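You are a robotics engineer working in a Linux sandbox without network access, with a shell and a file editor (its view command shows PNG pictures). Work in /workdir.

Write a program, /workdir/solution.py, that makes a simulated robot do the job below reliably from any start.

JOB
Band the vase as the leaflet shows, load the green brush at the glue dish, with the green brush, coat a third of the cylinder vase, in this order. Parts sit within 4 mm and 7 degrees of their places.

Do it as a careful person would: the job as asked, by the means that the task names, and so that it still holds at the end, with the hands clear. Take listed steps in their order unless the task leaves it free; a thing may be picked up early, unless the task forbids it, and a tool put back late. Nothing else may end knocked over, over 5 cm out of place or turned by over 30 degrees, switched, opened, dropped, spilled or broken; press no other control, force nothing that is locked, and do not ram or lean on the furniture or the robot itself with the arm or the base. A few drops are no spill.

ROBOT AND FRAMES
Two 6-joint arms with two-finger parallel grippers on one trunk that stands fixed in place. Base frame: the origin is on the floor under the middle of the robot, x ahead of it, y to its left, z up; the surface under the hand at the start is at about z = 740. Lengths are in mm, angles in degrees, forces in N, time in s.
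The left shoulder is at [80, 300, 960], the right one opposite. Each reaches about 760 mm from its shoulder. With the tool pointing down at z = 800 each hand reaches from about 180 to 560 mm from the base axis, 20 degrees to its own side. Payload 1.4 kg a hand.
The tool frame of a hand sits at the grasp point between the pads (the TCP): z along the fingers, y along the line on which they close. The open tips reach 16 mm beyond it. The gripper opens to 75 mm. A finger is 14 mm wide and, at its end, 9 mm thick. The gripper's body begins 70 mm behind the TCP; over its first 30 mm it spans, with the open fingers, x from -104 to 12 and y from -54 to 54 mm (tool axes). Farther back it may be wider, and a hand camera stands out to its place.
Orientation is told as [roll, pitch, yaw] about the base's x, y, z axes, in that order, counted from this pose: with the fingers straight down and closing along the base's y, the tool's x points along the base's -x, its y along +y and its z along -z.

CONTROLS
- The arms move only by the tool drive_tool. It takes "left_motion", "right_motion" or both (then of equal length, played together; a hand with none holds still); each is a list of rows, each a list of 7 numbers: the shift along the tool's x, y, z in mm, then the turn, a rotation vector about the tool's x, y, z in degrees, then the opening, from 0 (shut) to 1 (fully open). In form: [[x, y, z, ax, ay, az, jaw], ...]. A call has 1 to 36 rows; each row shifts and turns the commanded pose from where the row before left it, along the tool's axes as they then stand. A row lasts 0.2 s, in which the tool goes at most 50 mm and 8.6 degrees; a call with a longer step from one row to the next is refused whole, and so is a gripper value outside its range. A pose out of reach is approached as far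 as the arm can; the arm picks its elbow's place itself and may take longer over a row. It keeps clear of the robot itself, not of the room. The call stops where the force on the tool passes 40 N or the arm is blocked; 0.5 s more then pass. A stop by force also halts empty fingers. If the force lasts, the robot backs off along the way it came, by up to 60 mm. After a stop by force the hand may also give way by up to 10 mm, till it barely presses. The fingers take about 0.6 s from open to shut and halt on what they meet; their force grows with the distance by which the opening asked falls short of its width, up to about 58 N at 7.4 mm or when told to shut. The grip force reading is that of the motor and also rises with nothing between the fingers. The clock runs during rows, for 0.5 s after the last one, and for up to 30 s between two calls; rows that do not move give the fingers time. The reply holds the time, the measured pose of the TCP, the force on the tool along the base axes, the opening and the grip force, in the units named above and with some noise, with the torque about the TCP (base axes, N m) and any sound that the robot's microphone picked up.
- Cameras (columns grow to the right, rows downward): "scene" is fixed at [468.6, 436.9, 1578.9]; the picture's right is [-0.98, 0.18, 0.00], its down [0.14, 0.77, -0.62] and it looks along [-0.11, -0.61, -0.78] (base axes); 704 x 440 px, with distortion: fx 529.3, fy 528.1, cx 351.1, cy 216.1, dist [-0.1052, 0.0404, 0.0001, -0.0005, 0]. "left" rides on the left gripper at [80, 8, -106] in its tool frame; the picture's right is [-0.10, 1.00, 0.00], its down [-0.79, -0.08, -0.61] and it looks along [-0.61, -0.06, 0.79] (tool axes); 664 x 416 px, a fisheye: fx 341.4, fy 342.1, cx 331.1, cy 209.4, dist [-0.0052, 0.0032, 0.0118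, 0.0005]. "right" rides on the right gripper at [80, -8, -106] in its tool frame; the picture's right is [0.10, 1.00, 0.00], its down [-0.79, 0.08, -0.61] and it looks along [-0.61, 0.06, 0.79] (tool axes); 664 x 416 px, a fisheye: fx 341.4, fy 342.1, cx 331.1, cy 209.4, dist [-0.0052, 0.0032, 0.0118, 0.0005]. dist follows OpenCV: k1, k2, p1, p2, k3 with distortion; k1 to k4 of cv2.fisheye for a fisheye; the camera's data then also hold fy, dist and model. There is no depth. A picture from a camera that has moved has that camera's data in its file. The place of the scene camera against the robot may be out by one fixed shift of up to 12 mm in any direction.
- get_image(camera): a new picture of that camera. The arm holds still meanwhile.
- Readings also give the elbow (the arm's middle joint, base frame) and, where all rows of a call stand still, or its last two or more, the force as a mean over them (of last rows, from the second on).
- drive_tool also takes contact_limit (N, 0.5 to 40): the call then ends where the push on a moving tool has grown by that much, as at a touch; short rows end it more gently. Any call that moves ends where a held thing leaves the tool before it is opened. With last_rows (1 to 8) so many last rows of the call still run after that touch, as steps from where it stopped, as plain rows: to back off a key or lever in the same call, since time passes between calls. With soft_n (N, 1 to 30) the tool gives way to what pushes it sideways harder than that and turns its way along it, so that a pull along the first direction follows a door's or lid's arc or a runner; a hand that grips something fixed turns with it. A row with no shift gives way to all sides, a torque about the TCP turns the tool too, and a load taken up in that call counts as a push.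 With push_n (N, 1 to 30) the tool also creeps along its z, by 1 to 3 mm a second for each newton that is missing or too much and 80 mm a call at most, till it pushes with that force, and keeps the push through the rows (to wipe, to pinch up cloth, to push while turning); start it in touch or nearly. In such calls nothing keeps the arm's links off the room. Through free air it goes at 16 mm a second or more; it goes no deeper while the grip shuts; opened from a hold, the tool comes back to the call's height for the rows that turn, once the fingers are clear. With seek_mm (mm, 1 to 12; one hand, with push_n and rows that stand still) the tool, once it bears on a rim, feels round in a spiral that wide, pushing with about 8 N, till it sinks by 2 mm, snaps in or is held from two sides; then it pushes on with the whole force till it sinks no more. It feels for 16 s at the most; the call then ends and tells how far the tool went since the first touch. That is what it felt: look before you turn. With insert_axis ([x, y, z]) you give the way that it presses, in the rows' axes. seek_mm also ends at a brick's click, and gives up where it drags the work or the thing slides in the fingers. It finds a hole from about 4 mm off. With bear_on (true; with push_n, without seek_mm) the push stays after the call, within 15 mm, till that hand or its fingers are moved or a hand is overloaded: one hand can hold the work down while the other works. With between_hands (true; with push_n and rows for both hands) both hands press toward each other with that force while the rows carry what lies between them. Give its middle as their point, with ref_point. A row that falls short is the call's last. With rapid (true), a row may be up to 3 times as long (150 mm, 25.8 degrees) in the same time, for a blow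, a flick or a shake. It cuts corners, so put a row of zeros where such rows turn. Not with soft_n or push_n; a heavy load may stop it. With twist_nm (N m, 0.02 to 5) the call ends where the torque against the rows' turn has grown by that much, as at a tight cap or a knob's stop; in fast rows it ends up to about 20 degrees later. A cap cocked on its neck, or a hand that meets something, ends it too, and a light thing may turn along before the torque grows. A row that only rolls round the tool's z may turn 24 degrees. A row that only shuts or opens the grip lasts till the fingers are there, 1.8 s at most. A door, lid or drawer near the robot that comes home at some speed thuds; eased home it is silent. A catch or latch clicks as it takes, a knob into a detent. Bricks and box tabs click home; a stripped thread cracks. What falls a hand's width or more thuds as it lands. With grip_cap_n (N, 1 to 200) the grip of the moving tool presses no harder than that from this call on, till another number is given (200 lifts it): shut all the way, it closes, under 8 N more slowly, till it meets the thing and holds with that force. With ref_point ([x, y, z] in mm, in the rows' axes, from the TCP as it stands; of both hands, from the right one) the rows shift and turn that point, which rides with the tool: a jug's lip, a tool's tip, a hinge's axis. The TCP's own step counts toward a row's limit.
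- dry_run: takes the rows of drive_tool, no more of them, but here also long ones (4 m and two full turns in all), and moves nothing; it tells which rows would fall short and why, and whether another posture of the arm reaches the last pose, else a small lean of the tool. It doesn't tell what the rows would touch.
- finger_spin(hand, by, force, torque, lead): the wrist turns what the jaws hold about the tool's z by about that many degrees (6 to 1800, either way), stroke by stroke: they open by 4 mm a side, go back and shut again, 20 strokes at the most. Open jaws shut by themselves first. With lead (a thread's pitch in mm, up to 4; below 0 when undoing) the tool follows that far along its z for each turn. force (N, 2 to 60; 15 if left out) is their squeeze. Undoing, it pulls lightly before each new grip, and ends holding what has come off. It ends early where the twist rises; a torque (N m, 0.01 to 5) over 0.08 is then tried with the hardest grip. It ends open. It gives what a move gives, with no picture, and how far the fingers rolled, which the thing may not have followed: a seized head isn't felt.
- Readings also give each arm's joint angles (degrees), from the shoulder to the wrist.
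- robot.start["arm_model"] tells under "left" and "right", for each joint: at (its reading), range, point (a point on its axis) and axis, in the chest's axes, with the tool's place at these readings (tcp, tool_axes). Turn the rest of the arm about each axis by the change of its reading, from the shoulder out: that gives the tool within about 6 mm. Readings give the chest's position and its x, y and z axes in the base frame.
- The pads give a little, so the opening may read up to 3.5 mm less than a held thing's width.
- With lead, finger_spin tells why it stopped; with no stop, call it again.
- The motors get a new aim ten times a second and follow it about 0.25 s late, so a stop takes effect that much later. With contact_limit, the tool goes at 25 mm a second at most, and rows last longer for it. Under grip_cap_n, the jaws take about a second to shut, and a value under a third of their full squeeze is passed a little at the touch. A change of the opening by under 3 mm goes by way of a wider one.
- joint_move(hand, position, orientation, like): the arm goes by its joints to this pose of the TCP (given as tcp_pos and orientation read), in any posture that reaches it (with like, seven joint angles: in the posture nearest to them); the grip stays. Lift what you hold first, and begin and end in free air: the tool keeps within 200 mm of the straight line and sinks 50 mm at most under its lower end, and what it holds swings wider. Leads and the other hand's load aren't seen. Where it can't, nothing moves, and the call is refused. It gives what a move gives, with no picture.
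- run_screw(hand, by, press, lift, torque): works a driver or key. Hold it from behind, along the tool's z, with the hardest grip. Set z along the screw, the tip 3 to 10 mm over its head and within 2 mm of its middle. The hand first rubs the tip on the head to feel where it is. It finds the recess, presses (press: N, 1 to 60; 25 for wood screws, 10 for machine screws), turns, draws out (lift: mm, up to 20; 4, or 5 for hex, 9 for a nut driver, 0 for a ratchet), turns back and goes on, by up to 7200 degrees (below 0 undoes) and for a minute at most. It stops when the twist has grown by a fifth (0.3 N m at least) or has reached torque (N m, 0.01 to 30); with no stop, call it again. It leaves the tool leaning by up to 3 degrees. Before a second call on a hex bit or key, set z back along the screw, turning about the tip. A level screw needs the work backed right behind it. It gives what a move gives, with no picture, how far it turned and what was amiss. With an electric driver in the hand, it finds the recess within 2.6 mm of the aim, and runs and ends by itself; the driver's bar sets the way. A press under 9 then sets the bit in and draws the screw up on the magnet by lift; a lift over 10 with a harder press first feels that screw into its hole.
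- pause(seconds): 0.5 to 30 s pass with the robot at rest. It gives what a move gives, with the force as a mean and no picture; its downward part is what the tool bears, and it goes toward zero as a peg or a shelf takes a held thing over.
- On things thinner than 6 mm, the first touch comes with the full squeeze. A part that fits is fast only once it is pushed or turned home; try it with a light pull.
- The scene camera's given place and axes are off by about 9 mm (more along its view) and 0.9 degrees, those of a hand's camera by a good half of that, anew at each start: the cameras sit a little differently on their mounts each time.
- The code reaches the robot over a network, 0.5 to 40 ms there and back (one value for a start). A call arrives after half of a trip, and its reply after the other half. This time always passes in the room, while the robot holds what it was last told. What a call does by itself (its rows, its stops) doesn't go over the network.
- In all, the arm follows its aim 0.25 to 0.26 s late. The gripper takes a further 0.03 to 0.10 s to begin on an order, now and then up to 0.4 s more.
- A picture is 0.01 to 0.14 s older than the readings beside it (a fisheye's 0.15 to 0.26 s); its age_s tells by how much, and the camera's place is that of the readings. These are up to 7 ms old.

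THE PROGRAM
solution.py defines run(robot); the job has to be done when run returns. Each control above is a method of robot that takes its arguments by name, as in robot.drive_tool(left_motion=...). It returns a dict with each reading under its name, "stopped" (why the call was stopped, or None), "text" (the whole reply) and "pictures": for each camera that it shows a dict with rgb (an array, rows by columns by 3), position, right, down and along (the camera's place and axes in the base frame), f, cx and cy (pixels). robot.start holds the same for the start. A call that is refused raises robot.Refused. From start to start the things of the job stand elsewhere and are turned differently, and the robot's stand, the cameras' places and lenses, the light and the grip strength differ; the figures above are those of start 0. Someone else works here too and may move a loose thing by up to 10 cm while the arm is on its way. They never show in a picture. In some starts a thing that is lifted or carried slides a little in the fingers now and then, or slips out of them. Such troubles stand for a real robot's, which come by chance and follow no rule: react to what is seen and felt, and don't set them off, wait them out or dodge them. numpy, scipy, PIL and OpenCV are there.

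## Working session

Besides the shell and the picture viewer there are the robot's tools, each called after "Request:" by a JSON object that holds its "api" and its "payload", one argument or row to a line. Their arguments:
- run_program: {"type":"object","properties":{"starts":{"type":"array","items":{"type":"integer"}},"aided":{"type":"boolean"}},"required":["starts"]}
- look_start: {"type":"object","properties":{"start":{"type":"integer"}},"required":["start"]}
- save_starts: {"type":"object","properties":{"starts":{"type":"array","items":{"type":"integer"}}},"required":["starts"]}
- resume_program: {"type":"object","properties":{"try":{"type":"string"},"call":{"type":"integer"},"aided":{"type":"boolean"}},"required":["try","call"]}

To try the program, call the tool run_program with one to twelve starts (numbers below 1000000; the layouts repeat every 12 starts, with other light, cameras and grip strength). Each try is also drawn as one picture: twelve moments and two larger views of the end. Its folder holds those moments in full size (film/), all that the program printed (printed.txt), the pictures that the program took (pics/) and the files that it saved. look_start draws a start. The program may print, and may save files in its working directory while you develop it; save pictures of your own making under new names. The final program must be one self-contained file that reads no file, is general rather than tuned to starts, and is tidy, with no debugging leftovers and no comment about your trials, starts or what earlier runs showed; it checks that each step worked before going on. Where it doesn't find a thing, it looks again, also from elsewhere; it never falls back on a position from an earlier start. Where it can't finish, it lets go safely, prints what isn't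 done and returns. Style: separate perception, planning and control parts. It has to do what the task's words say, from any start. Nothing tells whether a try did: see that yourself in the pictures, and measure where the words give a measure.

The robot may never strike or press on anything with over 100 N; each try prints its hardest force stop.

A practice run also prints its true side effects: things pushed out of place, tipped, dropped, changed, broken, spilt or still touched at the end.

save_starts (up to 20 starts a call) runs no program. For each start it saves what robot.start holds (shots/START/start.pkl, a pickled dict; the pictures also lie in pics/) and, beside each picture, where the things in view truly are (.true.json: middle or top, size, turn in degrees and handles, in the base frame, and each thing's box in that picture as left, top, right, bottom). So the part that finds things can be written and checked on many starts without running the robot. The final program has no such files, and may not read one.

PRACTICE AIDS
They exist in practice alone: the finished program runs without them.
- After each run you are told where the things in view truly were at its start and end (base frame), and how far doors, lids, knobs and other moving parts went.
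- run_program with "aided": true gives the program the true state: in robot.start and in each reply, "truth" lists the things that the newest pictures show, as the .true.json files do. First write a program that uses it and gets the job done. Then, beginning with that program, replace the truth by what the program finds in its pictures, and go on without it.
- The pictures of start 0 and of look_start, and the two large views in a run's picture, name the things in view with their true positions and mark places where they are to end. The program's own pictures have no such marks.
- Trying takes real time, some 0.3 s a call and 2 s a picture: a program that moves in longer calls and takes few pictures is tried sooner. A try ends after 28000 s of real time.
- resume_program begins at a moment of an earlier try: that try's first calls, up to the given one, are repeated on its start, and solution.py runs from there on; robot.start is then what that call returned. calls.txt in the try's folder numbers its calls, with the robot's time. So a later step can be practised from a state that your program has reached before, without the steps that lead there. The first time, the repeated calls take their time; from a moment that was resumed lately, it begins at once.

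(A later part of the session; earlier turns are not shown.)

```bash
cd /workdir && cat src/30_view.py src/35_shapes.py src/40_calibration.py
```

```text
# ======================================================================================
# Perception: pictures and outlines
# ======================================================================================

OPPONENT = np.array([[0.33, 0.45, 0.22], [-0.9, 0.0, 0.9], [-0.5, 1.0, -0.5]], np.float32)
ANY, BRIGHTER, BLUER, GREENER = np.zeros(3), X, Y, Z


class View:
    """One picture, with its camera's lens and pose and the gradients that outlines are matched to."""

    def __init__(self, picture):
        left, _, right = np.linalg.svd(np.column_stack([picture["right"], picture["down"], picture["along"]]))
        self.given = pose(left @ right, picture["position"])
        self.pose = self.given
        self.focal = np.array([picture["f"], picture.get("fy", picture["f"])])
        self.centre = np.array([picture["cx"], picture["cy"]])
        self.lens = np.r_[picture.get("dist", []), np.zeros(5)]
        self.fisheye = picture.get("model") == "fisheye"
        rgb = np.asarray(picture["rgb"], np.float32)
        self.height, self.width = rgb.shape[:2]
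        brightness = rgb.min(axis=2)
        low, high = np.percentile(brightness, [75, 95])
        white = np.maximum(np.median(rgb[(brightness >= low) & (brightness <= high)], axis=0), 20)
        self.rgb = cv2.GaussianBlur(rgb / white, (0, 0), 0.5)
        self.colour = self.rgb @ OPPONENT.T
        self.colour[..., 1:] = cv2.GaussianBlur(self.colour[..., 1:], (0, 0), 0.9)
        gain = 1 / (8 * np.sqrt(np.maximum(cv2.blur(self.colour[..., 0], (7, 7)), 0.15)))[..., None]
        self.dx = cv2.Sobel(self.colour, cv2.CV_32F, 1, 0) * gain
        self.dy = cv2.Sobel(self.colour, cv2.CV_32F, 0, 1) * gain
        self.free = np.zeros((self.height, self.width), np.uint8)
        self.free[2:-2, 2:-2] = 1

    @property
    def eye(self):
        return self.pose[:3, 3]

    def project(self, points):
        """Pixels of points in the base frame; points out of the lens's field go far outside."""
        p = local(self.pose, points)
        across = np.hypot(p[..., 0], p[..., 1]) + 1e-9
        angle = np.arctan2(across, p[..., 2])
        k = self.lens
        if self.fisheye:
            a = np.minimum(angle, 1.35) ** 2
            plane = p[..., :2] * (angle * (1 + a * (k[0] + a * (k[1] + a * (k[2] + a * k[3])))) / across)[..., None]
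        else:
            plane = p[..., :2] * (np.tan(np.minimum(angle, 1.1)) / across)[..., None]
            x, y = plane[..., 0], plane[..., 1]
            r = x * x + y * y
            skew = np.stack([2 * k[2] * x * y + k[3] * (r + 2 * x * x), k[2] * (r + 2 * y * y) + 2 * k[3] * x * y], -1)
            r = np.minimum(r, 1.0)
            plane = plane * (1 + r * (k[0] + r * (k[1] + r * k[4])))[..., None] + skew
        return plane * self.focal + self.centre

    def rays(self, pixels):
        """Unit directions, in the base frame, in which these pixels look."""
        plane = (np.asarray(pixels, float) - self.centre) / self.focal
        bent = np.linalg.norm(plane, axis=-1) + 1e-9
        true, k = bent, self.lens
        for _ in range(8):
            a = true * true
            true = bent / (1 + a * (k[0] + a * (k[1] + (a * (k[2] + a * k[3]) if self.fisheye else a * k[4]))))
        angle = true if self.fisheye else np.arctan(true)
        ray = np.concatenate([plane * (np.sin(angle) / bent)[..., None], np.cos(angle)[..., None]], -1)
        return ray @ self.pose[:3, :3].T

    def on_level(self, pixels, z):
        rays = self.rays(pixels)
        return self.eye + rays * ((z - self.eye[2]) / np.minimum(rays[..., 2], -1e-3))[..., None]

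    def sample(self, image, pixels, smooth=True):
        """Values of an image of this view at pixels of any shape; zero outside of it."""
        flat = np.asarray(pixels, np.float32).reshape(-1, 2)
        count = len(flat)
        grid = np.zeros((count // 1024 + 1, 1024, 2), np.float32)
        grid.reshape(-1, 2)[:count] = flat
        values = cv2.remap(image, grid, None, cv2.INTER_LINEAR if smooth else cv2.INTER_NEAREST)
        return values.reshape(grid.size // 2, -1)[:count].reshape(np.shape(pixels)[:-1] + image.shape[2:])

    def sees(self, points):
        return self.sample(self.free, self.project(points), smooth=False) > 0

    def hide(self, points, margin=2):
        """Mark what a convex body covers as not to be looked at."""
        pixels = np.clip(self.project(points), -2000, 2000)
        hull = cv2.convexHull(np.round(pixels).astype(np.int32))
        cv2.fillConvexPoly(self.free, hull, 0)
        cv2.polylines(self.free, [hull], True, 0, 2 * margin + 1)

    def edge_strength(self, pixels, normals, change):
        """How much of an edge lies across the normals: of the given change of colour, or of any if that is zero."""
        dx, dy = self.sample(self.dx, pixels), self.sample(self.dy, pixels)
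        nx, ny = normals[..., :1].astype(np.float32), normals[..., 1:].astype(np.float32)
        across, along = dx * nx + dy * ny, dy * nx - dx * ny
        any_change = np.sqrt(dot(across, across)) - 0.7 * np.sqrt(dot(along, along))
        this_change = dot(across, change) - 0.7 * np.abs(dot(along, change))
        strength = np.where(change.any(axis=-1), this_change, any_change)
        return np.maximum(strength, 0) * self.sample(self.free, pixels, smooth=False)


@dataclass
class Outline:
    """Points on a thing's visible edges, in its own frame.

    `change` is how the colour changes toward the side that `outward` points to, and `contrast` is
    the edge strength from which an edge counts as half sure."""
    points: np.ndarray
    tangents: np.ndarray
    outward: np.ndarray
    change: np.ndarray
    contrast: np.ndarray

    @staticmethod
    def of(points, tangents, outward, change=ANY, contrast=0.015, keep=True):
        count = len(points)
        parts = [np.broadcast_to(v, (count, 3)) for v in (points, tangents, outward, change)]
        parts.append(np.broadcast_to(contrast, count))
        return Outline(*(part[np.broadcast_to(keep, count)] for part in parts))

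    @staticmethod
    def line(a, b, count, outward, **style):
        share = (np.arange(count)[:, None] + 0.5) / count
        a, b = np.asarray(a, float), np.asarray(b, float)
        return Outline.of(a + (b - a) * share, unit(b - a), outward, **style)

    @staticmethod
    def join(outlines):
        return Outline(*(np.concatenate(parts) for parts in zip(*(vars(o).values() for o in outlines))))

    def only(self, keep):
        return Outline(*(part[keep] for part in vars(self).values()))

    def in_view(self, view, frame):
        """The points' places, their pixels, and the picture's outward normals there."""
        points = carry(frame, self.points)
        pixels = view.project(points)
        along = unit(view.project(points + 0.5 * self.tangents @ frame[:3, :3].T) - pixels)
        normals = np.stack([along[:, 1], -along[:, 0]], axis=1)
        beyond = view.project(points + 0.5 * self.outward @ frame[:3, :3].T) - pixels
        return points, pixels, normals * np.where((beyond * normals).sum(1) < 0, -1, 1)[:, None]


@dataclass
class Match:
    """A pose fitted to pictures: `support` is the share of the seen outline that met an edge."""
    pose: np.ndarray
    support: float = 0.0
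    seen: int = 0
    information: np.ndarray = field(default_factory=lambda: np.zeros((6, 6)))


def edges_near(view, outline, frame, covariance, peaks=5):
    """For each outline point: its pixel shift per step of the frame, and the edges along its normal."""
    points, pixels, normals = outline.in_view(view, frame)
    slope = np.stack([((view.project(points + 0.2 * axis) - pixels) * normals).sum(1) for axis in (X, Y, Z)], 1) / 0.2
    jacobian = np.c_[slope, np.cross(points - frame[:3, 3], slope) * RAD]
    visible = view.sample(view.free, pixels, smooth=False) > 0
    jacobian, pixels, normals, outline = jacobian[visible], pixels[visible], normals[visible], outline.only(visible)
    if not visible.any():
        return jacobian, np.zeros((0, peaks)), np.zeros((0, peaks))
    reach = np.clip(2.5 * np.sqrt(np.einsum("ni,ij,nj->n", jacobian, covariance, jacobian)) + 2, 3, 60)
    offsets = np.arange(-math.ceil(reach.max()), math.ceil(reach.max()) + 0.5)
    probes = pixels[:, None] + offsets[:, None] * normals[:, None]
    tangents = normals[:, None, ::-1] * [1, -1]
    profile = sum(view.edge_strength(probes + side * tangents, normals[:, None], outline.change[:, None])
                  for side in (-1, 0, 1)) / 3
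    before, here, after = profile[:, :-2], profile[:, 1:-1], profile[:, 2:]
    places = offsets[1:-1] + 0.5 * (before - after) / np.minimum(before - 2 * here + after, -1e-9)
    crest = (here >= before) & (here > after) & (np.abs(offsets[1:-1]) <= reach[:, None])
    sureness = crest * here ** 2 / (here ** 2 + outline.contrast[:, None] ** 2)
    best = np.argsort(-sureness, axis=1)[:, :peaks]
    sureness = np.take_along_axis(sureness, best, 1)
    return jacobian, np.where(sureness > 0, np.take_along_axis(places, best, 1), 0), sureness


def best_step(jacobian, places, sureness, mean, covariance, tries):
    """The step, near `mean`, that lays most outline points on edges. Also gives each point's weight."""
    precision = np.linalg.inv(covariance)
    draws = np.random.default_rng(0).standard_normal((tries, 6)) @ np.linalg.cholesky(covariance).T
    steps = np.vstack([np.zeros(6), mean, mean + draws])
    spread = float(np.sqrt(np.einsum("ni,ij,nj->n", jacobian, covariance, jacobian).mean()))
    widths = np.geomspace(max(spread / 3, 1.0) if tries else 1.0, 0.6, 7)
    for width, kept in zip(widths, (60, 30, 15, 8, 4, 2, 1)):
        for _ in range(2):
            gaps = places - (steps @ jacobian.T)[..., None]
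            votes = sureness * np.exp(-0.5 * np.minimum((gaps / width) ** 2, 40))
            pick = votes.argmax(2)[..., None]
            weights = np.take_along_axis(votes, pick, 2)[..., 0]
            cost = 0.5 * np.einsum("ki,ij,kj->k", steps - mean, precision, steps - mean)
            order = np.argsort(cost - weights.sum(1))[:kept]
            weights, aims = weights[order], places[np.arange(len(places)), pick[order, :, 0]]
            normal = np.einsum("kn,ni,nj->kij", weights / width ** 2, jacobian, jacobian, optimize=True) + precision
            right = (weights * aims / width ** 2) @ jacobian + precision @ mean
            steps = np.linalg.solve(normal, right[..., None])[..., 0]
    return steps[0], weights[0]


def align(views, shape, guess, spread, tries=300):
    """Fit a shape's pose to the edges in some views.

    shape(eye) gives the Outline as seen from a point in the shape's frame. spread is the guess's
    uncertainty: six standard deviations or their covariance."""
    covariance = np.diag(np.square(spread)) if np.ndim(spread) == 1 else spread
    covariance = covariance + 1e-6 * np.eye(6)
    match = Match(guess)
    for scale, draws in ((1.0, tries), (0.1, tries // 3), (0.0, 0)):
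        frame = match.pose
        found = [edges_near(v, shape(local(frame, v.eye)), frame, covariance * scale) for v in views]
        jacobian, places, sureness = (np.concatenate(part) for part in zip(*found))
        if len(jacobian) < 8:
            return Match(guess)
        step, weights = best_step(jacobian, places, sureness, difference(guess, frame), covariance, draws)
        match = Match(nudged(frame, step), float(weights.mean()), len(weights), (jacobian.T * weights) @ jacobian)
    return match


# ======================================================================================
# Perception: what the things look like
# ======================================================================================

TABLE_Z = 740.0
BOARD_Z, BOARD_HALF, BOARD_RIM = 748.0, np.array([200.0, 110.0]), 2.2


def finger_shape(hand, opening):
    """The fingers' outline as the hand's camera sees it, in the tool frame."""
    outer = np.array([(7.5, 2.1, 13.4), (7.5, 6.8, -12.7), (7.5, 22.5, -50.5)])
    inner = np.array([(0.1, 0, 15.4), (-4.1, 0, 15.2), (-16.4, 0, 1.6), (-43.1, 0, -39.0)])
    tip = np.array([(7.5, 0.3, 13.7), (7.5, 1.7, 13.7)])
    style = dict(change=BRIGHTER, contrast=0.04)
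    lines = []
    for side in (-1, 1):
        for corners, counts, outward in ((outer, (12, 24), side * Y), (inner, (4, 12, 10), -side * Y), (tip, (3,), Z)):
            corners = (corners + opening / 2 * Y) * [1, side, 1]
            lines += [Outline.line(a, b, count, outward, **style) for a, b, count in zip(corners, corners[1:], counts)]
    side = SIDE[hand]
    lines.append(Outline.line((7.5, side * (opening / 2 - 15), -63.9), (7.5, side * (opening / 2 - 30), -63.9), 8, Z, **style))
    lines.append(Outline.line((0.6, -side, -70.55), (0.6, -13 * side, -70.55), 8, Z, **style))
    outline = Outline.join(lines)
    return lambda eye: outline


def rectangle_sides(half):
    corners = np.c_[np.multiply(half, [[1, 1], [-1, 1], [-1, -1], [1, -1]]), np.zeros(4)]
    return [(a, b, np.cross(unit(b - a), Z)) for a, b in zip(corners, np.roll(corners, -1, axis=0))]


def board_shape(eye):
    """The board's far edges against the table and the near edges of its felt; the frame is on its top."""
    lines = []
    for a, b, outward in rectangle_sides(BOARD_HALF):
        count = int(length(b - a) / 6)
        if (eye - a) @ outward > -0.1 * eye[2]:
            inset = BOARD_RIM * outward
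            lines.append(Outline.line(a - inset, b - inset, count, outward, change=-BLUER, contrast=0.015))
        else:
            lines.append(Outline.line(a, b, count, outward, change=unit(BRIGHTER - BLUER), contrast=0.04))
    return Outline.join(lines)


# ======================================================================================
# Perception: where the hands and cameras truly are
# ======================================================================================

BACKLASH = np.array([0.135, 0.04, 0.0, 0.07, 0.095, 0.2])
JOINT_FLEX = np.array([0.0, 0.0, -0.05, 0.5, 0.9, 0.0])
ARM_SPREAD = np.array([1.0, 1.0, 1.0, 2.0, 2.0, 2.8,        # the joints' zeros
                       0.0, 0.1, 0.15, 0.3, 0.3, 0.0,       # their flex, per N m
                       1.0, 1.0, 1.0, 0.35, 0.35, 0.35,     # the camera on its mount
                       5.0, 4.0, 3.0, 0.4, 0.6, 0.1]) + 1e-3  # the arm on the trunk
SCENE_SPREAD = np.array([9.0, 9.0, 10.0, 0.6, 0.6, 0.6])
POSTURE_SPREAD = np.array([0.6, 0.6, 0.6, 0.12, 0.12, 0.12])
PIXEL_SPREAD = 1.0


@dataclass
class Posture:
    """An arm as its motors read, and on which side of its backlash (-1 to 1) each joint rests."""
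    hand: str
    joints: np.ndarray
    side: np.ndarray = field(default_factory=lambda: np.zeros(6))
    opening: float = FULL_OPENING


class Calibration:
    """A Kalman filter over the arms' hidden errors, the scene camera's, and the board's place."""
    PART = {"left": slice(0, 24), "right": slice(24, 48), "scene": slice(48, 54), "board": slice(54, 57)}

    def __init__(self):
        self.state = np.zeros(57)
        self.covariance = np.diag(np.r_[ARM_SPREAD, ARM_SPREAD, SCENE_SPREAD, 10, 10, 2.5] ** 2)
        self.mount = {hand: nominal_mount(hand) for hand in HANDS}
        self.mount_support = dict.fromkeys(HANDS, 0.0)

    @property
    def board(self):
        x, y, yaw = self.state[self.PART["board"]]
        return flat_pose(x, y, BOARD_Z, yaw)

    def frames(self, hand, joints, side=0.0):
        """The true frames of an arm's links and tool, for one posture or an array of them."""
        zeros, flex, mount, trunk = self.state[self.PART[hand]].reshape(4, 6)
        torques = gravity_torques(link_frames(hand, joints))
        frames = link_frames(hand, joints + zeros + (JOINT_FLEX + flex) * torques - BACKLASH * side)
        foot = pose(position=(60, 300 * SIDE[hand], 960))
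        frames[..., 6, :, :] = frames[..., 6, :, :] @ nudged(self.mount[hand], mount) @ inverse(self.mount[hand])
        return nudged(foot, trunk) @ inverse(foot) @ frames

    def tool(self, posture):
        return self.frames(posture.hand, posture.joints, posture.side)[6]

    def joints_for(self, hand, tool, side=np.zeros(6), slack=0.0):
        """The motor angles that truly put the tool at a pose, or None."""
        read = tool
        for _ in range(3):
            joints = solve_joints(hand, read, slack + 8)
            if joints is None:
                return None
            read = tool_pose(hand, joints) @ inverse(self.tool(Posture(hand, joints, side))) @ tool
        return solve_joints(hand, read, slack)

    def camera(self, view, posture):
        """A camera's expected pose, and its step per unit of each number of the state."""
        slopes = np.zeros((6, len(self.state)))
        if posture is None:
            slopes[:, self.PART["scene"]] = np.eye(6)
            return nudged(view.given, self.state[self.PART["scene"]]), slopes
        camera = self.tool(posture) @ self.mount[posture.hand]
        frames = link_frames(posture.hand, posture.joints)
        joints = joint_jacobian(frames, camera[:3, 3])
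        slopes[:, self.PART[posture.hand]] = np.c_[joints, joints * gravity_torques(frames), np.kron(np.eye(2), frames[-1][:3, :3]),
                                                   transport(frames[0][:3, 3], camera[:3, 3])]
        return camera, slopes

    def find_mount(self, view, posture):
        """Learn where the camera sits on the hand from how it sees the fingers."""
        view.pose = nominal_mount(posture.hand)
        about = transport(view.eye, np.zeros(3))
        covariance = about @ np.diag(np.square([4.5, 3.5, 5.0, 0.3, 0.05, 0.3])) @ about.T
        match = align([view], finger_shape(posture.hand, posture.opening), pose(), covariance, 900)
        if match.support > self.mount_support[posture.hand]:
            self.mount[posture.hand] = inverse(match.pose) @ view.pose
            self.mount_support[posture.hand] = match.support

    def learn(self, view, posture, least_support=0.5):
        """Match the board in a view, update the state from it and set the view's true pose."""
        view.pose, slopes = self.camera(view, posture)
        board = self.board
        about = transport(view.eye, board[:3, 3])
        seeming = -about @ slopes
        seeming[[0, 1, 5], np.arange(54, 57)] = 1
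        own = np.diag(POSTURE_SPREAD ** 2) * (posture is not None)
        expected = seeming @ self.covariance @ seeming.T + about @ own @ about.T
        loose = np.trace(expected[:3, :3]) > 40
        match = align([view], board_shape, board, expected * 1.5, 1500 if loose else 100)
        if match.support < least_support or match.seen < (70 if loose else 30):
            return False
        step = difference(match.pose, board)
        gain = np.linalg.solve(np.eye(6) + match.information @ expected / PIXEL_SPREAD ** 2, match.information / PIXEL_SPREAD ** 2)
        pull = np.linalg.solve(expected * 1.5 + 1e-6 * np.eye(6), step)
        pull = pull + gain @ (step - expected @ pull)
        if pull @ expected @ pull > 40:
            return False
        self.state = self.state + self.covariance @ seeming.T @ pull
        self.covariance = self.covariance - self.covariance @ seeming.T @ gain @ seeming @ self.covariance
        view.pose = nudged(self.camera(view, posture)[0], -own @ about.T @ pull)
        return True

    def doubt(self, view, posture, point):
        """Standard deviation, in mm, of where a view puts a point relative to the board."""
        camera, slopes = self.camera(view, posture)
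        slopes = transport(camera[:3, 3], point)[:3] @ slopes
        slopes[:, 54:] -= transport(self.board[:3, 3], point)[:3, [0, 1, 5]]
        return math.sqrt(np.trace(slopes @ self.covariance @ slopes.T))
```

```bash
cd /workdir && cat src/50_room.py src/60_control.py; cat tools/dev.py; cat tools/crop.py tools/sheet.py tools/build.py tools/fake.py
```

```text
# ======================================================================================
# Planning: what is in the way, and ways around it
# ======================================================================================

@dataclass
class Solid:
    """A box, or a cylinder about z with the radius half[0], centred on its frame."""
    frame: np.ndarray
    half: np.ndarray
    round: bool = False

    def distance(self, points):
        p = np.abs(local(self.frame, points))
        if self.round:
            p = np.stack([np.hypot(p[..., 0], p[..., 1]), np.zeros(p.shape[:-1]), p[..., 2]], -1)
        beyond = p - self.half
        outside = np.maximum(beyond, 0)
        return np.sqrt(dot(outside, outside)) + np.minimum(beyond.max(-1), 0)

    def at(self, frame):
        return Solid(frame @ self.frame, self.half, self.round)


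def block(low, high):
    return Solid(pose(position=np.add(low, high) / 2), np.subtract(high, low) / 2)


def drum(radius, bottom, top):
    return Solid(pose(position=(bottom + top) / 2 * Z), np.array([radius, radius, (top - bottom) / 2]), True)


TABLE = block((-2000, -2000, 0), (2000, 2000, TABLE_Z))
TRUNK = [block((-300, -410, 858), (163, 410, 897)), block((-300, -200, 0), (110, 200, 860)), block((-150, -60, 890), (40, 60, 1700))]


class Space:
    """The room as one arm, with what it holds, finds it."""

    def __init__(self, calibration, hand, on_tool, solids, other_arm):
        self.calibration, self.hand, self.on_tool = calibration, hand, on_tool
        self.solids, self.other_arm = solids, other_arm

    def joints_for(self, tool, slack=0.0):
        return self.calibration.joints_for(self.hand, tool, slack=slack)

    def tool_at(self, joints):
        return self.calibration.frames(self.hand, joints)[..., 6, :, :]

    def clearance(self, joints):
        """The least gap to anything, for one posture or an array of them."""
        balls = body_balls(self.calibration.frames(self.hand, joints), self.on_tool)
        centres, radii = balls[..., :3], balls[..., 3]
        gaps = np.min([solid.distance(centres) for solid in self.solids], axis=0)
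        squares = dot(centres, centres)[..., None] - 2 * centres @ self.other_arm[:, :3].T + dot(*[self.other_arm[:, :3]] * 2)
        gaps = np.minimum(gaps, (np.sqrt(np.abs(squares)) - self.other_arm[:, 3]).min(-1) - 10)
        free = len(ARM_BALLS[1]) + len(ARM_BALLS[2])
        foot = drum(55, 890, 1010).at(flat_pose(60, 300 * SIDE[self.hand], 0))
        gaps[..., free:] = np.min([gaps[..., free:]] + [solid.distance(centres[..., free:, :]) for solid in [foot, *TRUNK]], axis=0)
        return (gaps - radii).min(-1)

    def line(self, start, tool, slack=1.5):
        """Postures that take the tool straight from a posture to a pose, or None."""
        origin = self.tool_at(start)
        step = difference(tool, origin)
        count = math.ceil(max(length(step[:3]) / 12, length(step[3:]) / 4, 1))
        path = [start] + [self.joints_for(blend(origin, tool, k / count), slack) for k in range(1, count + 1)]
        return None if any(joints is None for joints in path) else np.array(path)

    def is_clear(self, corners, margin):
        """Whether a way keeps its margin, which may shrink toward ends that are themselves near something."""
        path = spaced(np.array(corners), 1.5)
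        gaps = self.clearance(path)
        travel = np.r_[0, np.cumsum(joint_travel(np.diff(path, axis=0)))]
        needed = np.minimum(gaps[0] - 1.5 + 0.7 * travel, gaps[-1] - 1.5 + 0.7 * (travel[-1] - travel))
        return bool(np.all(gaps >= np.minimum(needed, margin)))

    def route(self, start, goal, margin=22.0):
        """A short clear way between two postures, or None."""
        if self.is_clear([start, goal], margin):
            return spaced(np.array([start, goal]), 2.0)
        rng = np.random.default_rng(0)
        for scatter in (8, 16, 30):
            shares = np.sort(rng.uniform(0, 1, (150, 2, 1)), axis=1)
            bends = rng.normal(0, scatter, (150, 1, 6)) + rng.normal(0, scatter / 2, (150, 2, 6)) + scatter * UPWARD
            stops = np.clip(start + (goal - start) * shares + bends, JOINT_LOW, JOINT_HIGH)
            ways = [np.array([start, *pair, goal]) for pair in stops[self.clearance(stops).min(1) > margin]]
            for way in sorted(ways, key=lambda w: joint_travel(np.diff(w, axis=0)).sum())[:40]:
                if self.is_clear(way, margin):
                    return spaced(way, 2.0)
        return None


UPWARD = np.array([0, -0.7, -0.2, 0.3, 0, 0])


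def joint_travel(change):
    """How far a change of posture moves the hand, counted in degrees of the shoulder."""
    return np.linalg.norm(change * np.array([1, 1, 1, 0.6, 0.5, 0.3]), axis=-1)


def spaced(corners, spacing):
    """Postures at even steps along a way that is given by its corners."""
    legs = [np.linspace(a, b, math.ceil(joint_travel(b - a) / spacing + 1e-6) + 1)[1:] for a, b in zip(corners, corners[1:])]
    return np.vstack([corners[:1], *legs])


# ======================================================================================
# Control
# ======================================================================================

ROW_TIME, ROW_SHIFT, ROW_TURN, ROWS_PER_CALL = 0.2, 49.0, 8.4, 36
FRICTION = np.array([0.38, 0.0, 0.8, 0.55, 0.62, 0.68])
FRICTION_PER_NM = np.array([0.0, 0.165, 0.0, 0.0, 0.0, 0.0])
RESTING_LEAD = 0.3


class Arm:
    """Drives one arm. Its joints stick, so the command has to lead each of them by its friction."""

    def __init__(self, robot, hand, listeners):
        self.robot, self.hand, self.listeners = robot, hand, listeners
        self.joints = self.opening = self.force = None
        self.read(robot.start)
        self.command = self.joints
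        self.jaw = FULL_OPENING
        self.side = np.zeros(6)
        self.bias = np.zeros(6)
        self.extra_friction = np.zeros(6)
        listeners.append(self.read)

    @property
    def posture(self):
        return Posture(self.hand, self.joints, self.side, self.opening)

    def read(self, reply):
        joints = solve_joints(self.hand, read_pose(reply, self.hand), slack=30)
        self.joints = self.joints if joints is None else joints
        self.opening = reply[self.hand + "_opening"]
        self.force = np.array(reply[self.hand + "_wrist_force"])

    def friction(self, joints):
        return FRICTION + self.extra_friction + FRICTION_PER_NM * np.abs(gravity_torques(link_frames(self.hand, joints)))

    def rows(self, commands):
        """Rows of drive_tool that pass through these postures, and the posture at the end of each."""
        rows, ends, last = [], [], self.command
        for command in commands:
            whole = difference(tool_pose(self.hand, command), tool_pose(self.hand, last))
            count = math.ceil(1.02 * max(length(whole[:3]) / ROW_SHIFT, length(whole[3:]) / ROW_TURN, 0.1))
            for end in np.linspace(last, command, count + 1)[1:]:
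                step = inverse(tool_pose(self.hand, last)) @ tool_pose(self.hand, end)
                rows.append([*step[:3, 3].tolist(), *turn_vector(step[:3, :3]).tolist(), self.jaw / FULL_OPENING])
                ends.append(end)
                last = end
        return rows, ends

    def play(self, commands, **options):
        """Send postures to the robot as they are. Gives False where it stopped on the way."""
        rows, ends = self.rows(commands)
        for first in range(0, len(rows), ROWS_PER_CALL):
            batch = slice(first, first + ROWS_PER_CALL)
            reply = self.robot.drive_tool(**{self.hand + "_motion": rows[batch]}, **options)
            for listener in self.listeners:
                listener(reply)
            if reply["stopped"]:
                self.command = self.joints
                return False
            self.command = ends[batch][-1]
        return True

    def timed(self, path, speed):
        """A posture for each row along a path, with a gentle start and end, and how each joint is turning there."""
        tools = tool_pose(self.hand, path)
        steps = np.array([difference(b, a) for a, b in zip(tools, tools[1:])])
        seconds = np.maximum(np.linalg.norm(steps[:, :3], axis=1) / speed, np.linalg.norm(steps[:, 3:], axis=1) / min(38, speed / 3))
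        clock = np.r_[0, np.cumsum(seconds + 1e-6)]
        count = math.ceil(clock[-1] / ROW_TIME) + (2 if speed > 60 else 0)
        pace = np.minimum(np.minimum(np.arange(count), np.arange(count)[::-1]) + 1, 3 if speed > 60 else 1)
        times = np.r_[0, np.cumsum(pace)] / pace.sum() * clock[-1]
        postures = np.column_stack([np.interp(times, clock, angles) for angles in path.T])
        return postures[1:], np.tanh(np.diff(postures, axis=0) * (count / 0.2) * (pace.mean() / pace)[:, None])

    def follow(self, path, speed=210.0, learn=True, **options):
        """Move along a path of postures and come to rest at its end. Gives False where the robot stopped."""
        postures, turning = self.timed(path, speed)
        friction = self.friction(postures)
        commands = postures + self.bias + friction * turning
        side = np.clip(self.side + turning.sum(0) * 0.5, -1, 1)
        side = np.where(np.abs(turning[-1]) > 0.5, np.sign(turning[-1]), side)
        take_up = path[0] + self.bias + 0.7 * friction[0] * turning[0]
        rest = postures[-1] + self.bias + RESTING_LEAD * friction[-1] * side
        done = self.play([take_up, *commands, commands[-1], rest], **options)
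        self.side = side
        if done and learn:
            slid = (np.abs(turning[-1]) > 0.95) & (np.abs(self.joints - path[0]) > 0.5)
            short = np.clip(postures[-1] - self.joints, -1.5, 1.5) * slid
            self.bias = self.bias + 0.5 * short
            self.extra_friction = self.extra_friction + 0.08 * short * side
        return done

    def pulse(self, change):
        """Turn joints by tenths of a degree: a brief tug past their friction, over before they can run away."""
        friction = self.friction(self.joints)
        tug = np.sign(change) * friction * 1.05 + 3.5 * change
        self.side = np.where(change != 0, np.sign(change), self.side)
        rest = np.where(change != 0, self.joints + change + self.bias + RESTING_LEAD * friction * self.side, self.command)
        return self.play([np.where(change != 0, self.joints + self.bias + tug, self.command), rest, rest])

    def grip(self, opening, force=200.0):
        self.jaw = min(max(opening, 0.0), FULL_OPENING)
        return self.play([self.command] * 2, grip_cap_n=force)
import glob, pickle, json, sys, time, os
for f in sorted(glob.glob('/workdir/src/*.py')): exec(compile(open(f).read(), f, 'exec'))
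sys.path.insert(0, '/workdir/tools')
from sheet import sheet
np.set_printoptions(precision=2, suppress=True, linewidth=200)
def load_start(i): return pickle.load(open(f'/workdir/shots/{i}/start.pkl', 'rb'))
def start_truth(i):
    th = {}
    for c in ['scene', 'left', 'right']:
        for k in range(i % 12, 32, 12):
            for t in json.load(open(f'/workdir/shots/{k}/pics/000_{c}.true.json'))['things']: th[t['name']] = t
    return th
def canvas(view, s=2, gamma=0.8, mask=False):
    im = (255 * np.clip(view.rgb / 1.15, 0, 1) ** gamma).astype(np.uint8)[..., ::-1].copy()
    if mask: im[view.free == 0] = (im[view.free == 0] * [1, 0.6, 1]).astype(np.uint8) + np.uint8([0, 0, 0])
    return cv2.resize(im, None, fx=s, fy=s, interpolation=cv2.INTER_CUBIC)
def dots(im, px, s=2, col=(0, 0, 255), r=1):
    for u in px:
        if abs(u).max() < 3000: cv2.circle(im, tuple(np.round(((u + 0.5) * s - 0.5) * 8).astype(int)), int(r * 8), col, -1, cv2.LINE_AA, 3)
def draw(im, view, shape, frame, s=2, col=(0, 0, 255), r=1):
    P = carry(frame, shape(local(frame, view.eye)).points); dots(im, view.project(P)[view.sees(P)], s, col, r)
def around(im, view, point, s=2, size=90):
    u = np.round(view.project(point) * s).astype(int); p = cv2.copyMakeBorder(im, size * s, size * s, size * s, size * s, 0)
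    u = np.clip(u, 0, [im.shape[1], im.shape[0]]); return p[u[1]:u[1] + 2 * size * s, u[0]:u[0] + 2 * size * s]
def fit_mount(view, hand, opening):
    view.pose = nominal_mount(hand); T = transport(view.eye, np.zeros(3))
    m = align([view], finger_shape(hand, opening), pose(), T @ np.diag(np.square([4.5, 3.5, 5, .3, .05, .3])) @ T.T, 800)
    view.pose = view.given
    return inverse(m.pose) @ nominal_mount(hand), m.support
def mask_hand(view, hand, mount, opening):
    tool = view.pose @ inverse(mount)
    for hull in gripper_hulls(hand, opening): view.hide(carry(tool, hull))
def fit_params(make, p, groups, sig, rounds=4, width=(2, 1.2, 0.8, 0.7, 0.7, 0.7, 0.7, 0.7)):
    """make(p)->shape; groups: list of [views, pose, spread]; joint fit of shape parameters."""
    p = np.array(p, float); p0 = p.copy(); n = len(p); sig = np.broadcast_to(sig, n)
    for it in range(rounds):
        H = np.diag(1 / sig ** 2.); bb = (p0 - p) / sig ** 2; sup = []; poses = []
        for views, guess, spread in groups:
            cov = np.diag(np.square(spread)) if np.ndim(spread) == 1 else spread
            m = align(views, make(p), guess, cov, 100); sup.append(m.support); poses.append(m.pose); A = []; y = []
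            for v in views:
                eye = local(m.pose, v.eye); out = make(p)(eye); pts, px, nr = out.in_view(v, m.pose); vis = v.sees(pts)
                if vis.sum() < 3: continue
                J, pl, su = edges_near(v, out, m.pose, np.zeros((6, 6))); vote = su * np.exp(-.5 * (pl / width[it]) ** 2); j = vote.argmax(1); w = np.sqrt(vote.max(1)); r = pl[np.arange(len(j)), j]
                try: Jp = np.stack([((v.project(carry(m.pose, make(p + 1e-4 * e)(eye).points)) - px) * nr).sum(1)[vis] / 1e-4 for e in np.eye(n)], 1)
                except ValueError: continue
                A.append(np.c_[Jp, J] * w[:, None]); y.append(r * w)
            if not A: continue
            A = np.vstack(A); y = np.concatenate(y); N = A.T @ A / .6 ** 2; b = A.T @ y / .6 ** 2; P = np.linalg.inv(cov + 1e-6 * np.eye(6)); N[n:, n:] += P; b[n:] -= P @ difference(m.pose, guess)
            K = N[:n, n:] @ np.linalg.inv(N[n:, n:]); H += N[:n, :n] - K @ N[n:, :n]; bb += b[:n] - K @ b[n:]
        p = p + np.linalg.solve(H, bb); print(it, 'support', np.percentile(sup, [0, 10, 50, 90]), p)
    return p, poses
import sys, cv2, numpy as np
sys.path.insert(0,'/workdir/tools')
from sheet import sheet
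# crop.py out cols scale gamma file:x,y,w,h ...
out,cols,scale,gam,*f=sys.argv[1:]
ims=[]
for a in f:
    n,b=a.split(':'); x,y,w,h=map(int,b.split(','))
    i=cv2.imread(n)[y:y+h,x:x+w]; ims.append((255*(i/255.)**float(gam)).astype(np.uint8))
sheet(ims,out,int(cols),float(scale))
import sys, cv2, numpy as np
def sheet(ims, out, cols=3, scale=1.0, labels=None):
    h=max(i.shape[0] for i in ims); w=max(i.shape[1] for i in ims); o=[]
    for k,i in enumerate(ims):
        c=np.zeros((h,w,3),np.uint8); c[:i.shape[0],:i.shape[1]]=i
        if scale!=1: c=cv2.resize(c,None,fx=scale,fy=scale,interpolation=cv2.INTER_AREA if scale<1 else cv2.INTER_CUBIC)
        if labels: cv2.putText(c,str(labels[k]),(4,14),0,0.45,(0,255,255),1)
        o.append(c)
    while len(o)%cols: o.append(np.zeros_like(o[0]))
    cv2.imwrite(out,np.vstack([np.hstack(o[i:i+cols]) for i in range(0,len(o),cols)]))
if __name__=='__main__':
    out,cols,scale,*f=sys.argv[1:]
    sheet([cv2.imread(x) for x in f],out,int(cols),float(scale),[x.split('/')[-1] for x in f])
import sys, glob
# build.py [extra files...]  -> solution.py ; without extras the final program
parts=[open(f).read() for f in sorted(glob.glob('/workdir/src/*.py'))+sys.argv[1:]]
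open('/workdir/solution.py','w').write(''.join(parts))
# kinematic stand-in for the robot: checks that a program runs (no physics, start pictures only)
import sys, pickle, os
exec(open('/workdir/solution.py').read())
import json
class Fake:
    class Refused(Exception): pass
    def __init__(s, i):
        s.start = pickle.load(open(f'/workdir/shots/{i}/start.pkl', 'rb')); th = {}
        for c in ['scene', 'left', 'right']:
            for k in range(i % 12, 32, 12):
                for t in json.load(open(f'/workdir/shots/{k}/pics/000_{c}.true.json'))['things']: th[t['name']] = t
        s.start['truth'] = list(th.values()); s.T = {h: read_pose(s.start, h) for h in HANDS}; s.r = dict(s.start); s.t = 0; s.pics = 0; s.calls = 0
    def drive_tool(s, **kw):
        for h in HANDS:
            rows = kw.get(h + '_motion') or []; assert len(rows) <= 36
            for r in rows:
                assert length(r[:3]) <= 50 and length(r[3:6]) <= 8.6 and 0 <= r[6] <= 1, r
                s.T[h] = s.T[h] @ pose(turn(r[3:6]), r[:3]); s.r[h + '_opening'] = r[6] * 75; s.t += .2
            s.r[h + '_tcp_pos'] = s.T[h][:3, 3].tolist(); s.r[h + '_orientation'] = Rotation.from_matrix(s.T[h][:3, :3] @ FINGERS_DOWN).as_euler('xyz', degrees=True).tolist()
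        s.t += .5; s.calls += 1; return dict(s.r)
    def get_image(s, camera):
        s.pics += 1; p = dict(s.start['pictures'][camera]); p['rgb'] = p['rgb'] * 0 + 100; return dict(pictures={camera: p}, truth=s.start['truth'])
if __name__ == '__main__':
    os.makedirs('/tmp/fake', exist_ok=True); os.chdir('/tmp/fake'); f = Fake(int(sys.argv[1]))
    if len(sys.argv) > 2:
        st = pickle.load(open('/workdir/' + sys.argv[2], 'rb')); f.start['truth'] = list(st['truth'].values())
        for h in HANDS: f.T[h] = tool_pose(h, st['arms'][h]['command']); f.r[h + '_opening'] = st['arms'][h]['opening']
    run(f); print('time', f.t, 'calls', f.calls, 'pics', f.pics)
```

Request:
{"api": "resume_program", "payload": {
  "try": "011_start7",
  "call": 35,
  "aided": true
}}

```text
start 7: the program ran to its end; ended at 104 s after 35 calls; force stops 0; side effects: dressed brush is still touched; picture: runs/012_start7/film.png
truly, at the start (base frame, mm): glass pedestal middle [437.0, -150.0, 780.0], turned -127.0 degrees; cylinder vase middle [508.0, 60.0, 820.0], turned 118.0 degrees; wide rhinestone band middle [311.0, -85.0, 758.0], turned -135.0 degrees; lipped rhinestone band middle [346.0, -225.0, 753.0], turned -23.0 degrees; green brush middle [330.0, 69.0, 746.0], turned -138.0 degrees; glue dish middle [626.0, 211.0, 753.0], turned 42.0 degrees; vase leaflet middle [628.0, -203.0, 873.0], turned -135.0 degrees; vase project board middle [445.0, -14.0, 756.0], turned -135.0 degrees; teal ribbon spool middle [354.0, -714.0, 754.0], turned -135.0 degrees
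truly, at the end (base frame, mm): glass pedestal middle [437.0, -150.0, 780.0], turned -127.0 degrees; cylinder vase middle [509.0, 60.0, 820.0], turned 117.0 degrees; wide rhinestone band middle [311.0, -85.0, 758.0], turned -135.0 degrees; lipped rhinestone band middle [346.0, -225.0, 753.0], turned -23.0 degrees; green brush middle [338.0, 154.0, 874.0], turned -28.0 degrees; glue dish middle [626.0, 211.0, 753.0], turned 42.0 degrees; vase project board middle [446.0, -14.0, 756.0], turned -135.0 degrees; vase leaflet middle [628.0, -203.0, 873.0], turned -135.0 degrees
 1.32  2.51] F [-2.2  0.8 -0.6]
look 46 right sideways True
    sideways tip r 25.647358658609956 z 788.9199828936287 6 [509.0, 59.0, 821.0] 0
slide left [ 0.78 18.61 -4.13  0.7   1.19  0.03] joint err [2.83 0.22 0.45 0.78 1.11 2.68] F [-0.9  0.  -0.4]
look 48 right back True
    back tip r 39.60708720244547 z 788.0818495990544 7 [509.0, 59.0, 821.0] 0
slide left [ 2.31 16.47 -1.78  0.58  0.62  0.28] joint err [ 2.29 -0.15  0.55  0.41  0.64  1.85] F [ 0.2  0.  -1.3]
look 50 right down True
    down tip r 30.48400465954346 z 768.2476512982331 8 [509.0, 59.0, 821.0] 0
slide left [ 5.23  9.5   2.33  0.03 -0.27  0.63] joint err [ 1.79 -0.45 -0.09  0.36  0.36  1.03] F [ 0.4 -0.8 -0.2]
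look 52 right off True
    off tip r 74.87986056901633 z 791.4179467057355 9 [509.0, 59.0, 821.0] 0
look 53 scene  True
slide right [ 1.09 -0.76  1.52  0.35 -0.39 -0.15] joint err [-0.01 -0.36  0.43 -0.56  0.08 -0.01] F [0.6 1.3 0.2]
go right [-3.27 -1.94 -4.36 -0.71  0.92 -0.17] joint err [-0.04  0.38  0.06  0.6   0.06  0.02]
slide left [ 8.1   7.8   1.5  -0.18 -0.04  1.2 ] joint err [ 1.82  0.63 -0.97  0.28  0.37  0.42] F [-0.4 -0.2 -0.8]
slide left [ 2.91  8.81 -3.15 -0.03  0.31  1.06] joint err [ 1.3   0.1   0.6  -0.31  0.21  0.08] F [-0.5  0.8 -0.3]
slide left [0.56 3.65 0.52 0.   0.36 0.26] joint err [ 0.47  0.02 -0.17  0.45  0.2   0.05] F [-0.1  0.7  0.5]
look 60 right rim True
    rim tip r 14.490753159292689 z 883.0818495990544 7 [509.0, 60.0, 820.0] 0
slide left [ 0.56  2.48  0.41 -0.26  0.02  0.09] joint err [ 0.37 -0.27  0.22 -0.15  0.29  0.07] F [ 0.1  0.  -0.3]
slide left [ 2.64  2.43  3.98 -0.28 -0.22  0.23] joint err [ 0.56 -0.19 -0.68  0.58  0.24  0.44] F [-0.4  0.3 -0.3]
look 63 right off rim True
    off rim tip r 71.09637180039725 z 920.0818495990544 7 [509.0, 60.0, 820.0] 0
slide left [-6.01  7.35 -3.48  0.7   0.37  0.04] joint err [ 0.15 -0.7   2.16 -0.67 -0.29  0.09] F [-0.6  1.1 -0.2]
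slide left [ 1.61  1.36 -5.77  0.07 -0.48  0.02] joint err [ 0.03  0.55  0.68 -1.63 -0.21 -0.04] F [-0.1 -0.1 -0.6]
slide left [-3.17  3.97 -1.79  0.38  0.13 -0.18] joint err [-0.   -0.41  1.13 -0.51 -0.13  0.13] F [ 0.2 -0.3 -1.3]
look 67 right felt True
    felt tip r 95.77139335416088 z 755.782440283398 16 [509.0, 60.0, 820.0] 0
slide left [ 4.42  1.38 -0.29  0.28 -0.4  -0.05] joint err [ 0.46  0.45 -0.61 -0.05 -0.31  0.6 ] F [ 0.1 -0.4  0.1]
look 69 right end True
    end tip r 93.26022454297353 z 844.782440283398 16 [509.0, 60.0, 820.0] 0
look 70 scene  True
saved end 70
```

```bash
cd /workdir && head -30 runs/012_start7/printed.txt; ls runs/012_start7/pics; python tools/sheet.py viz/a.png 3 0.8 runs/012_start7/pics/*right.png
```

```text
go right [ 2.12  1.19  2.74  0.25 -0.65  0.16] joint err [ 0.12 -0.02 -0.17 -0.37  0.12 -0.07]
slide right [ 0.37 -0.78 -0.97 -0.15 -0.16  0.13] joint err [-0.14  0.05  0.23 -0.35 -0.05 -0.08] F [-2.  -0.9  0.5]
look 39 right at vase True
look 41 right holding True
opening 49.4
saved holding 41
go left [ 2.83 -1.77  1.45  0.3  -0.01  0.39] joint err [-0.1   0.42 -1.09  0.69 -0.43 -0.24]
slide left [-10.62   5.17  -4.42   0.87   1.97   0.21] joint err [ 0.04 -0.23  0.96  1.55  0.13 -0.04] F [-2.6  1.1 -0.2]
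look 44 right press True
    press tip r 25.647358658609956 z 788.9199828936287 6 [509.0, 59.0, 821.0] 0
slide left [-4.27 21.97 -4.57  1.02  2.06 -0.21] joint err [ 2.7  -0.57  1.5   1.35  1.32  2.51] F [-2.2  0.8 -0.6]
look 46 right sideways True
    sideways tip r 25.647358658609956 z 788.9199828936287 6 [509.0, 59.0, 821.0] 0
slide left [ 0.78 18.61 -4.13  0.7   1.19  0.03] joint err [2.83 0.22 0.45 0.78 1.11 2.68] F [-0.9  0.  -0.4]
look 48 right back True
    back tip r 39.60708720244547 z 788.0818495990544 7 [509.0, 59.0, 821.0] 0
slide left [ 2.31 16.47 -1.78  0.58  0.62  0.28] joint err [ 2.29 -0.15  0.55  0.41  0.64  1.85] F [ 0.2  0.  -1.3]
look 50 right down True
    down tip r 30.48400465954346 z 768.2476512982331 8 [509.0, 59.0, 821.0] 0
slide left [ 5.23  9.5   2.33  0.03 -0.27  0.63] joint err [ 1.79 -0.45 -0.09  0.36  0.36  1.03] F [ 0.4 -0.8 -0.2]
look 52 right off True
    off tip r 74.87986056901633 z 791.4179467057355 9 [509.0, 59.0, 821.0] 0
look 53 scene  True
slide right [ 1.09 -0.76  1.52  0.35 -0.39 -0.15] joint err [-0.01 -0.36  0.43 -0.56  0.08 -0.01] F [0.6 1.3 0.2]
go right [-3.27 -1.94 -4.36 -0.71  0.92 -0.17] joint err [-0.04  0.38  0.06  0.6   0.06  0.02]
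slide left [ 8.1   7.8   1.5  -0.18 -0.04  1.2 ] joint err [ 1.82  0.63 -0.97  0.28  0.37  0.42] F [-0.4 -0.2 -0.8]
slide left [ 2.91  8.81 -3.15 -0.03  0.31  1.06] joint err [ 1.3   0.1   0.6  -0.31  0.21  0.08] F [-0.5  0.8 -0.3]
slide left [0.56 3.65 0.52 0.   0.36 0.26] joint err [ 0.47  0.02 -0.17  0.45  0.2   0.05] F [-0.1  0.7  0.5]
look 60 right rim True
    rim tip r 14.490753159292689 z 883.0818495990544 7 [509.0, 60.0, 820.0] 0
047_right.json
047_right.png
052_right.json
052_right.png
054_right.json
054_right.png
058_right.json
058_right.png
060_right.json
060_right.png
063_right.json
063_right.png
065_right.json
065_right.png
068_right.json
068_right.png
069_scene.json
069_scene.png
078_right.json
078_right.png
082_right.json
082_right.png
087_right.json
087_right.png
089_right.json
089_right.png
090_scene.json
090_scene.png
```

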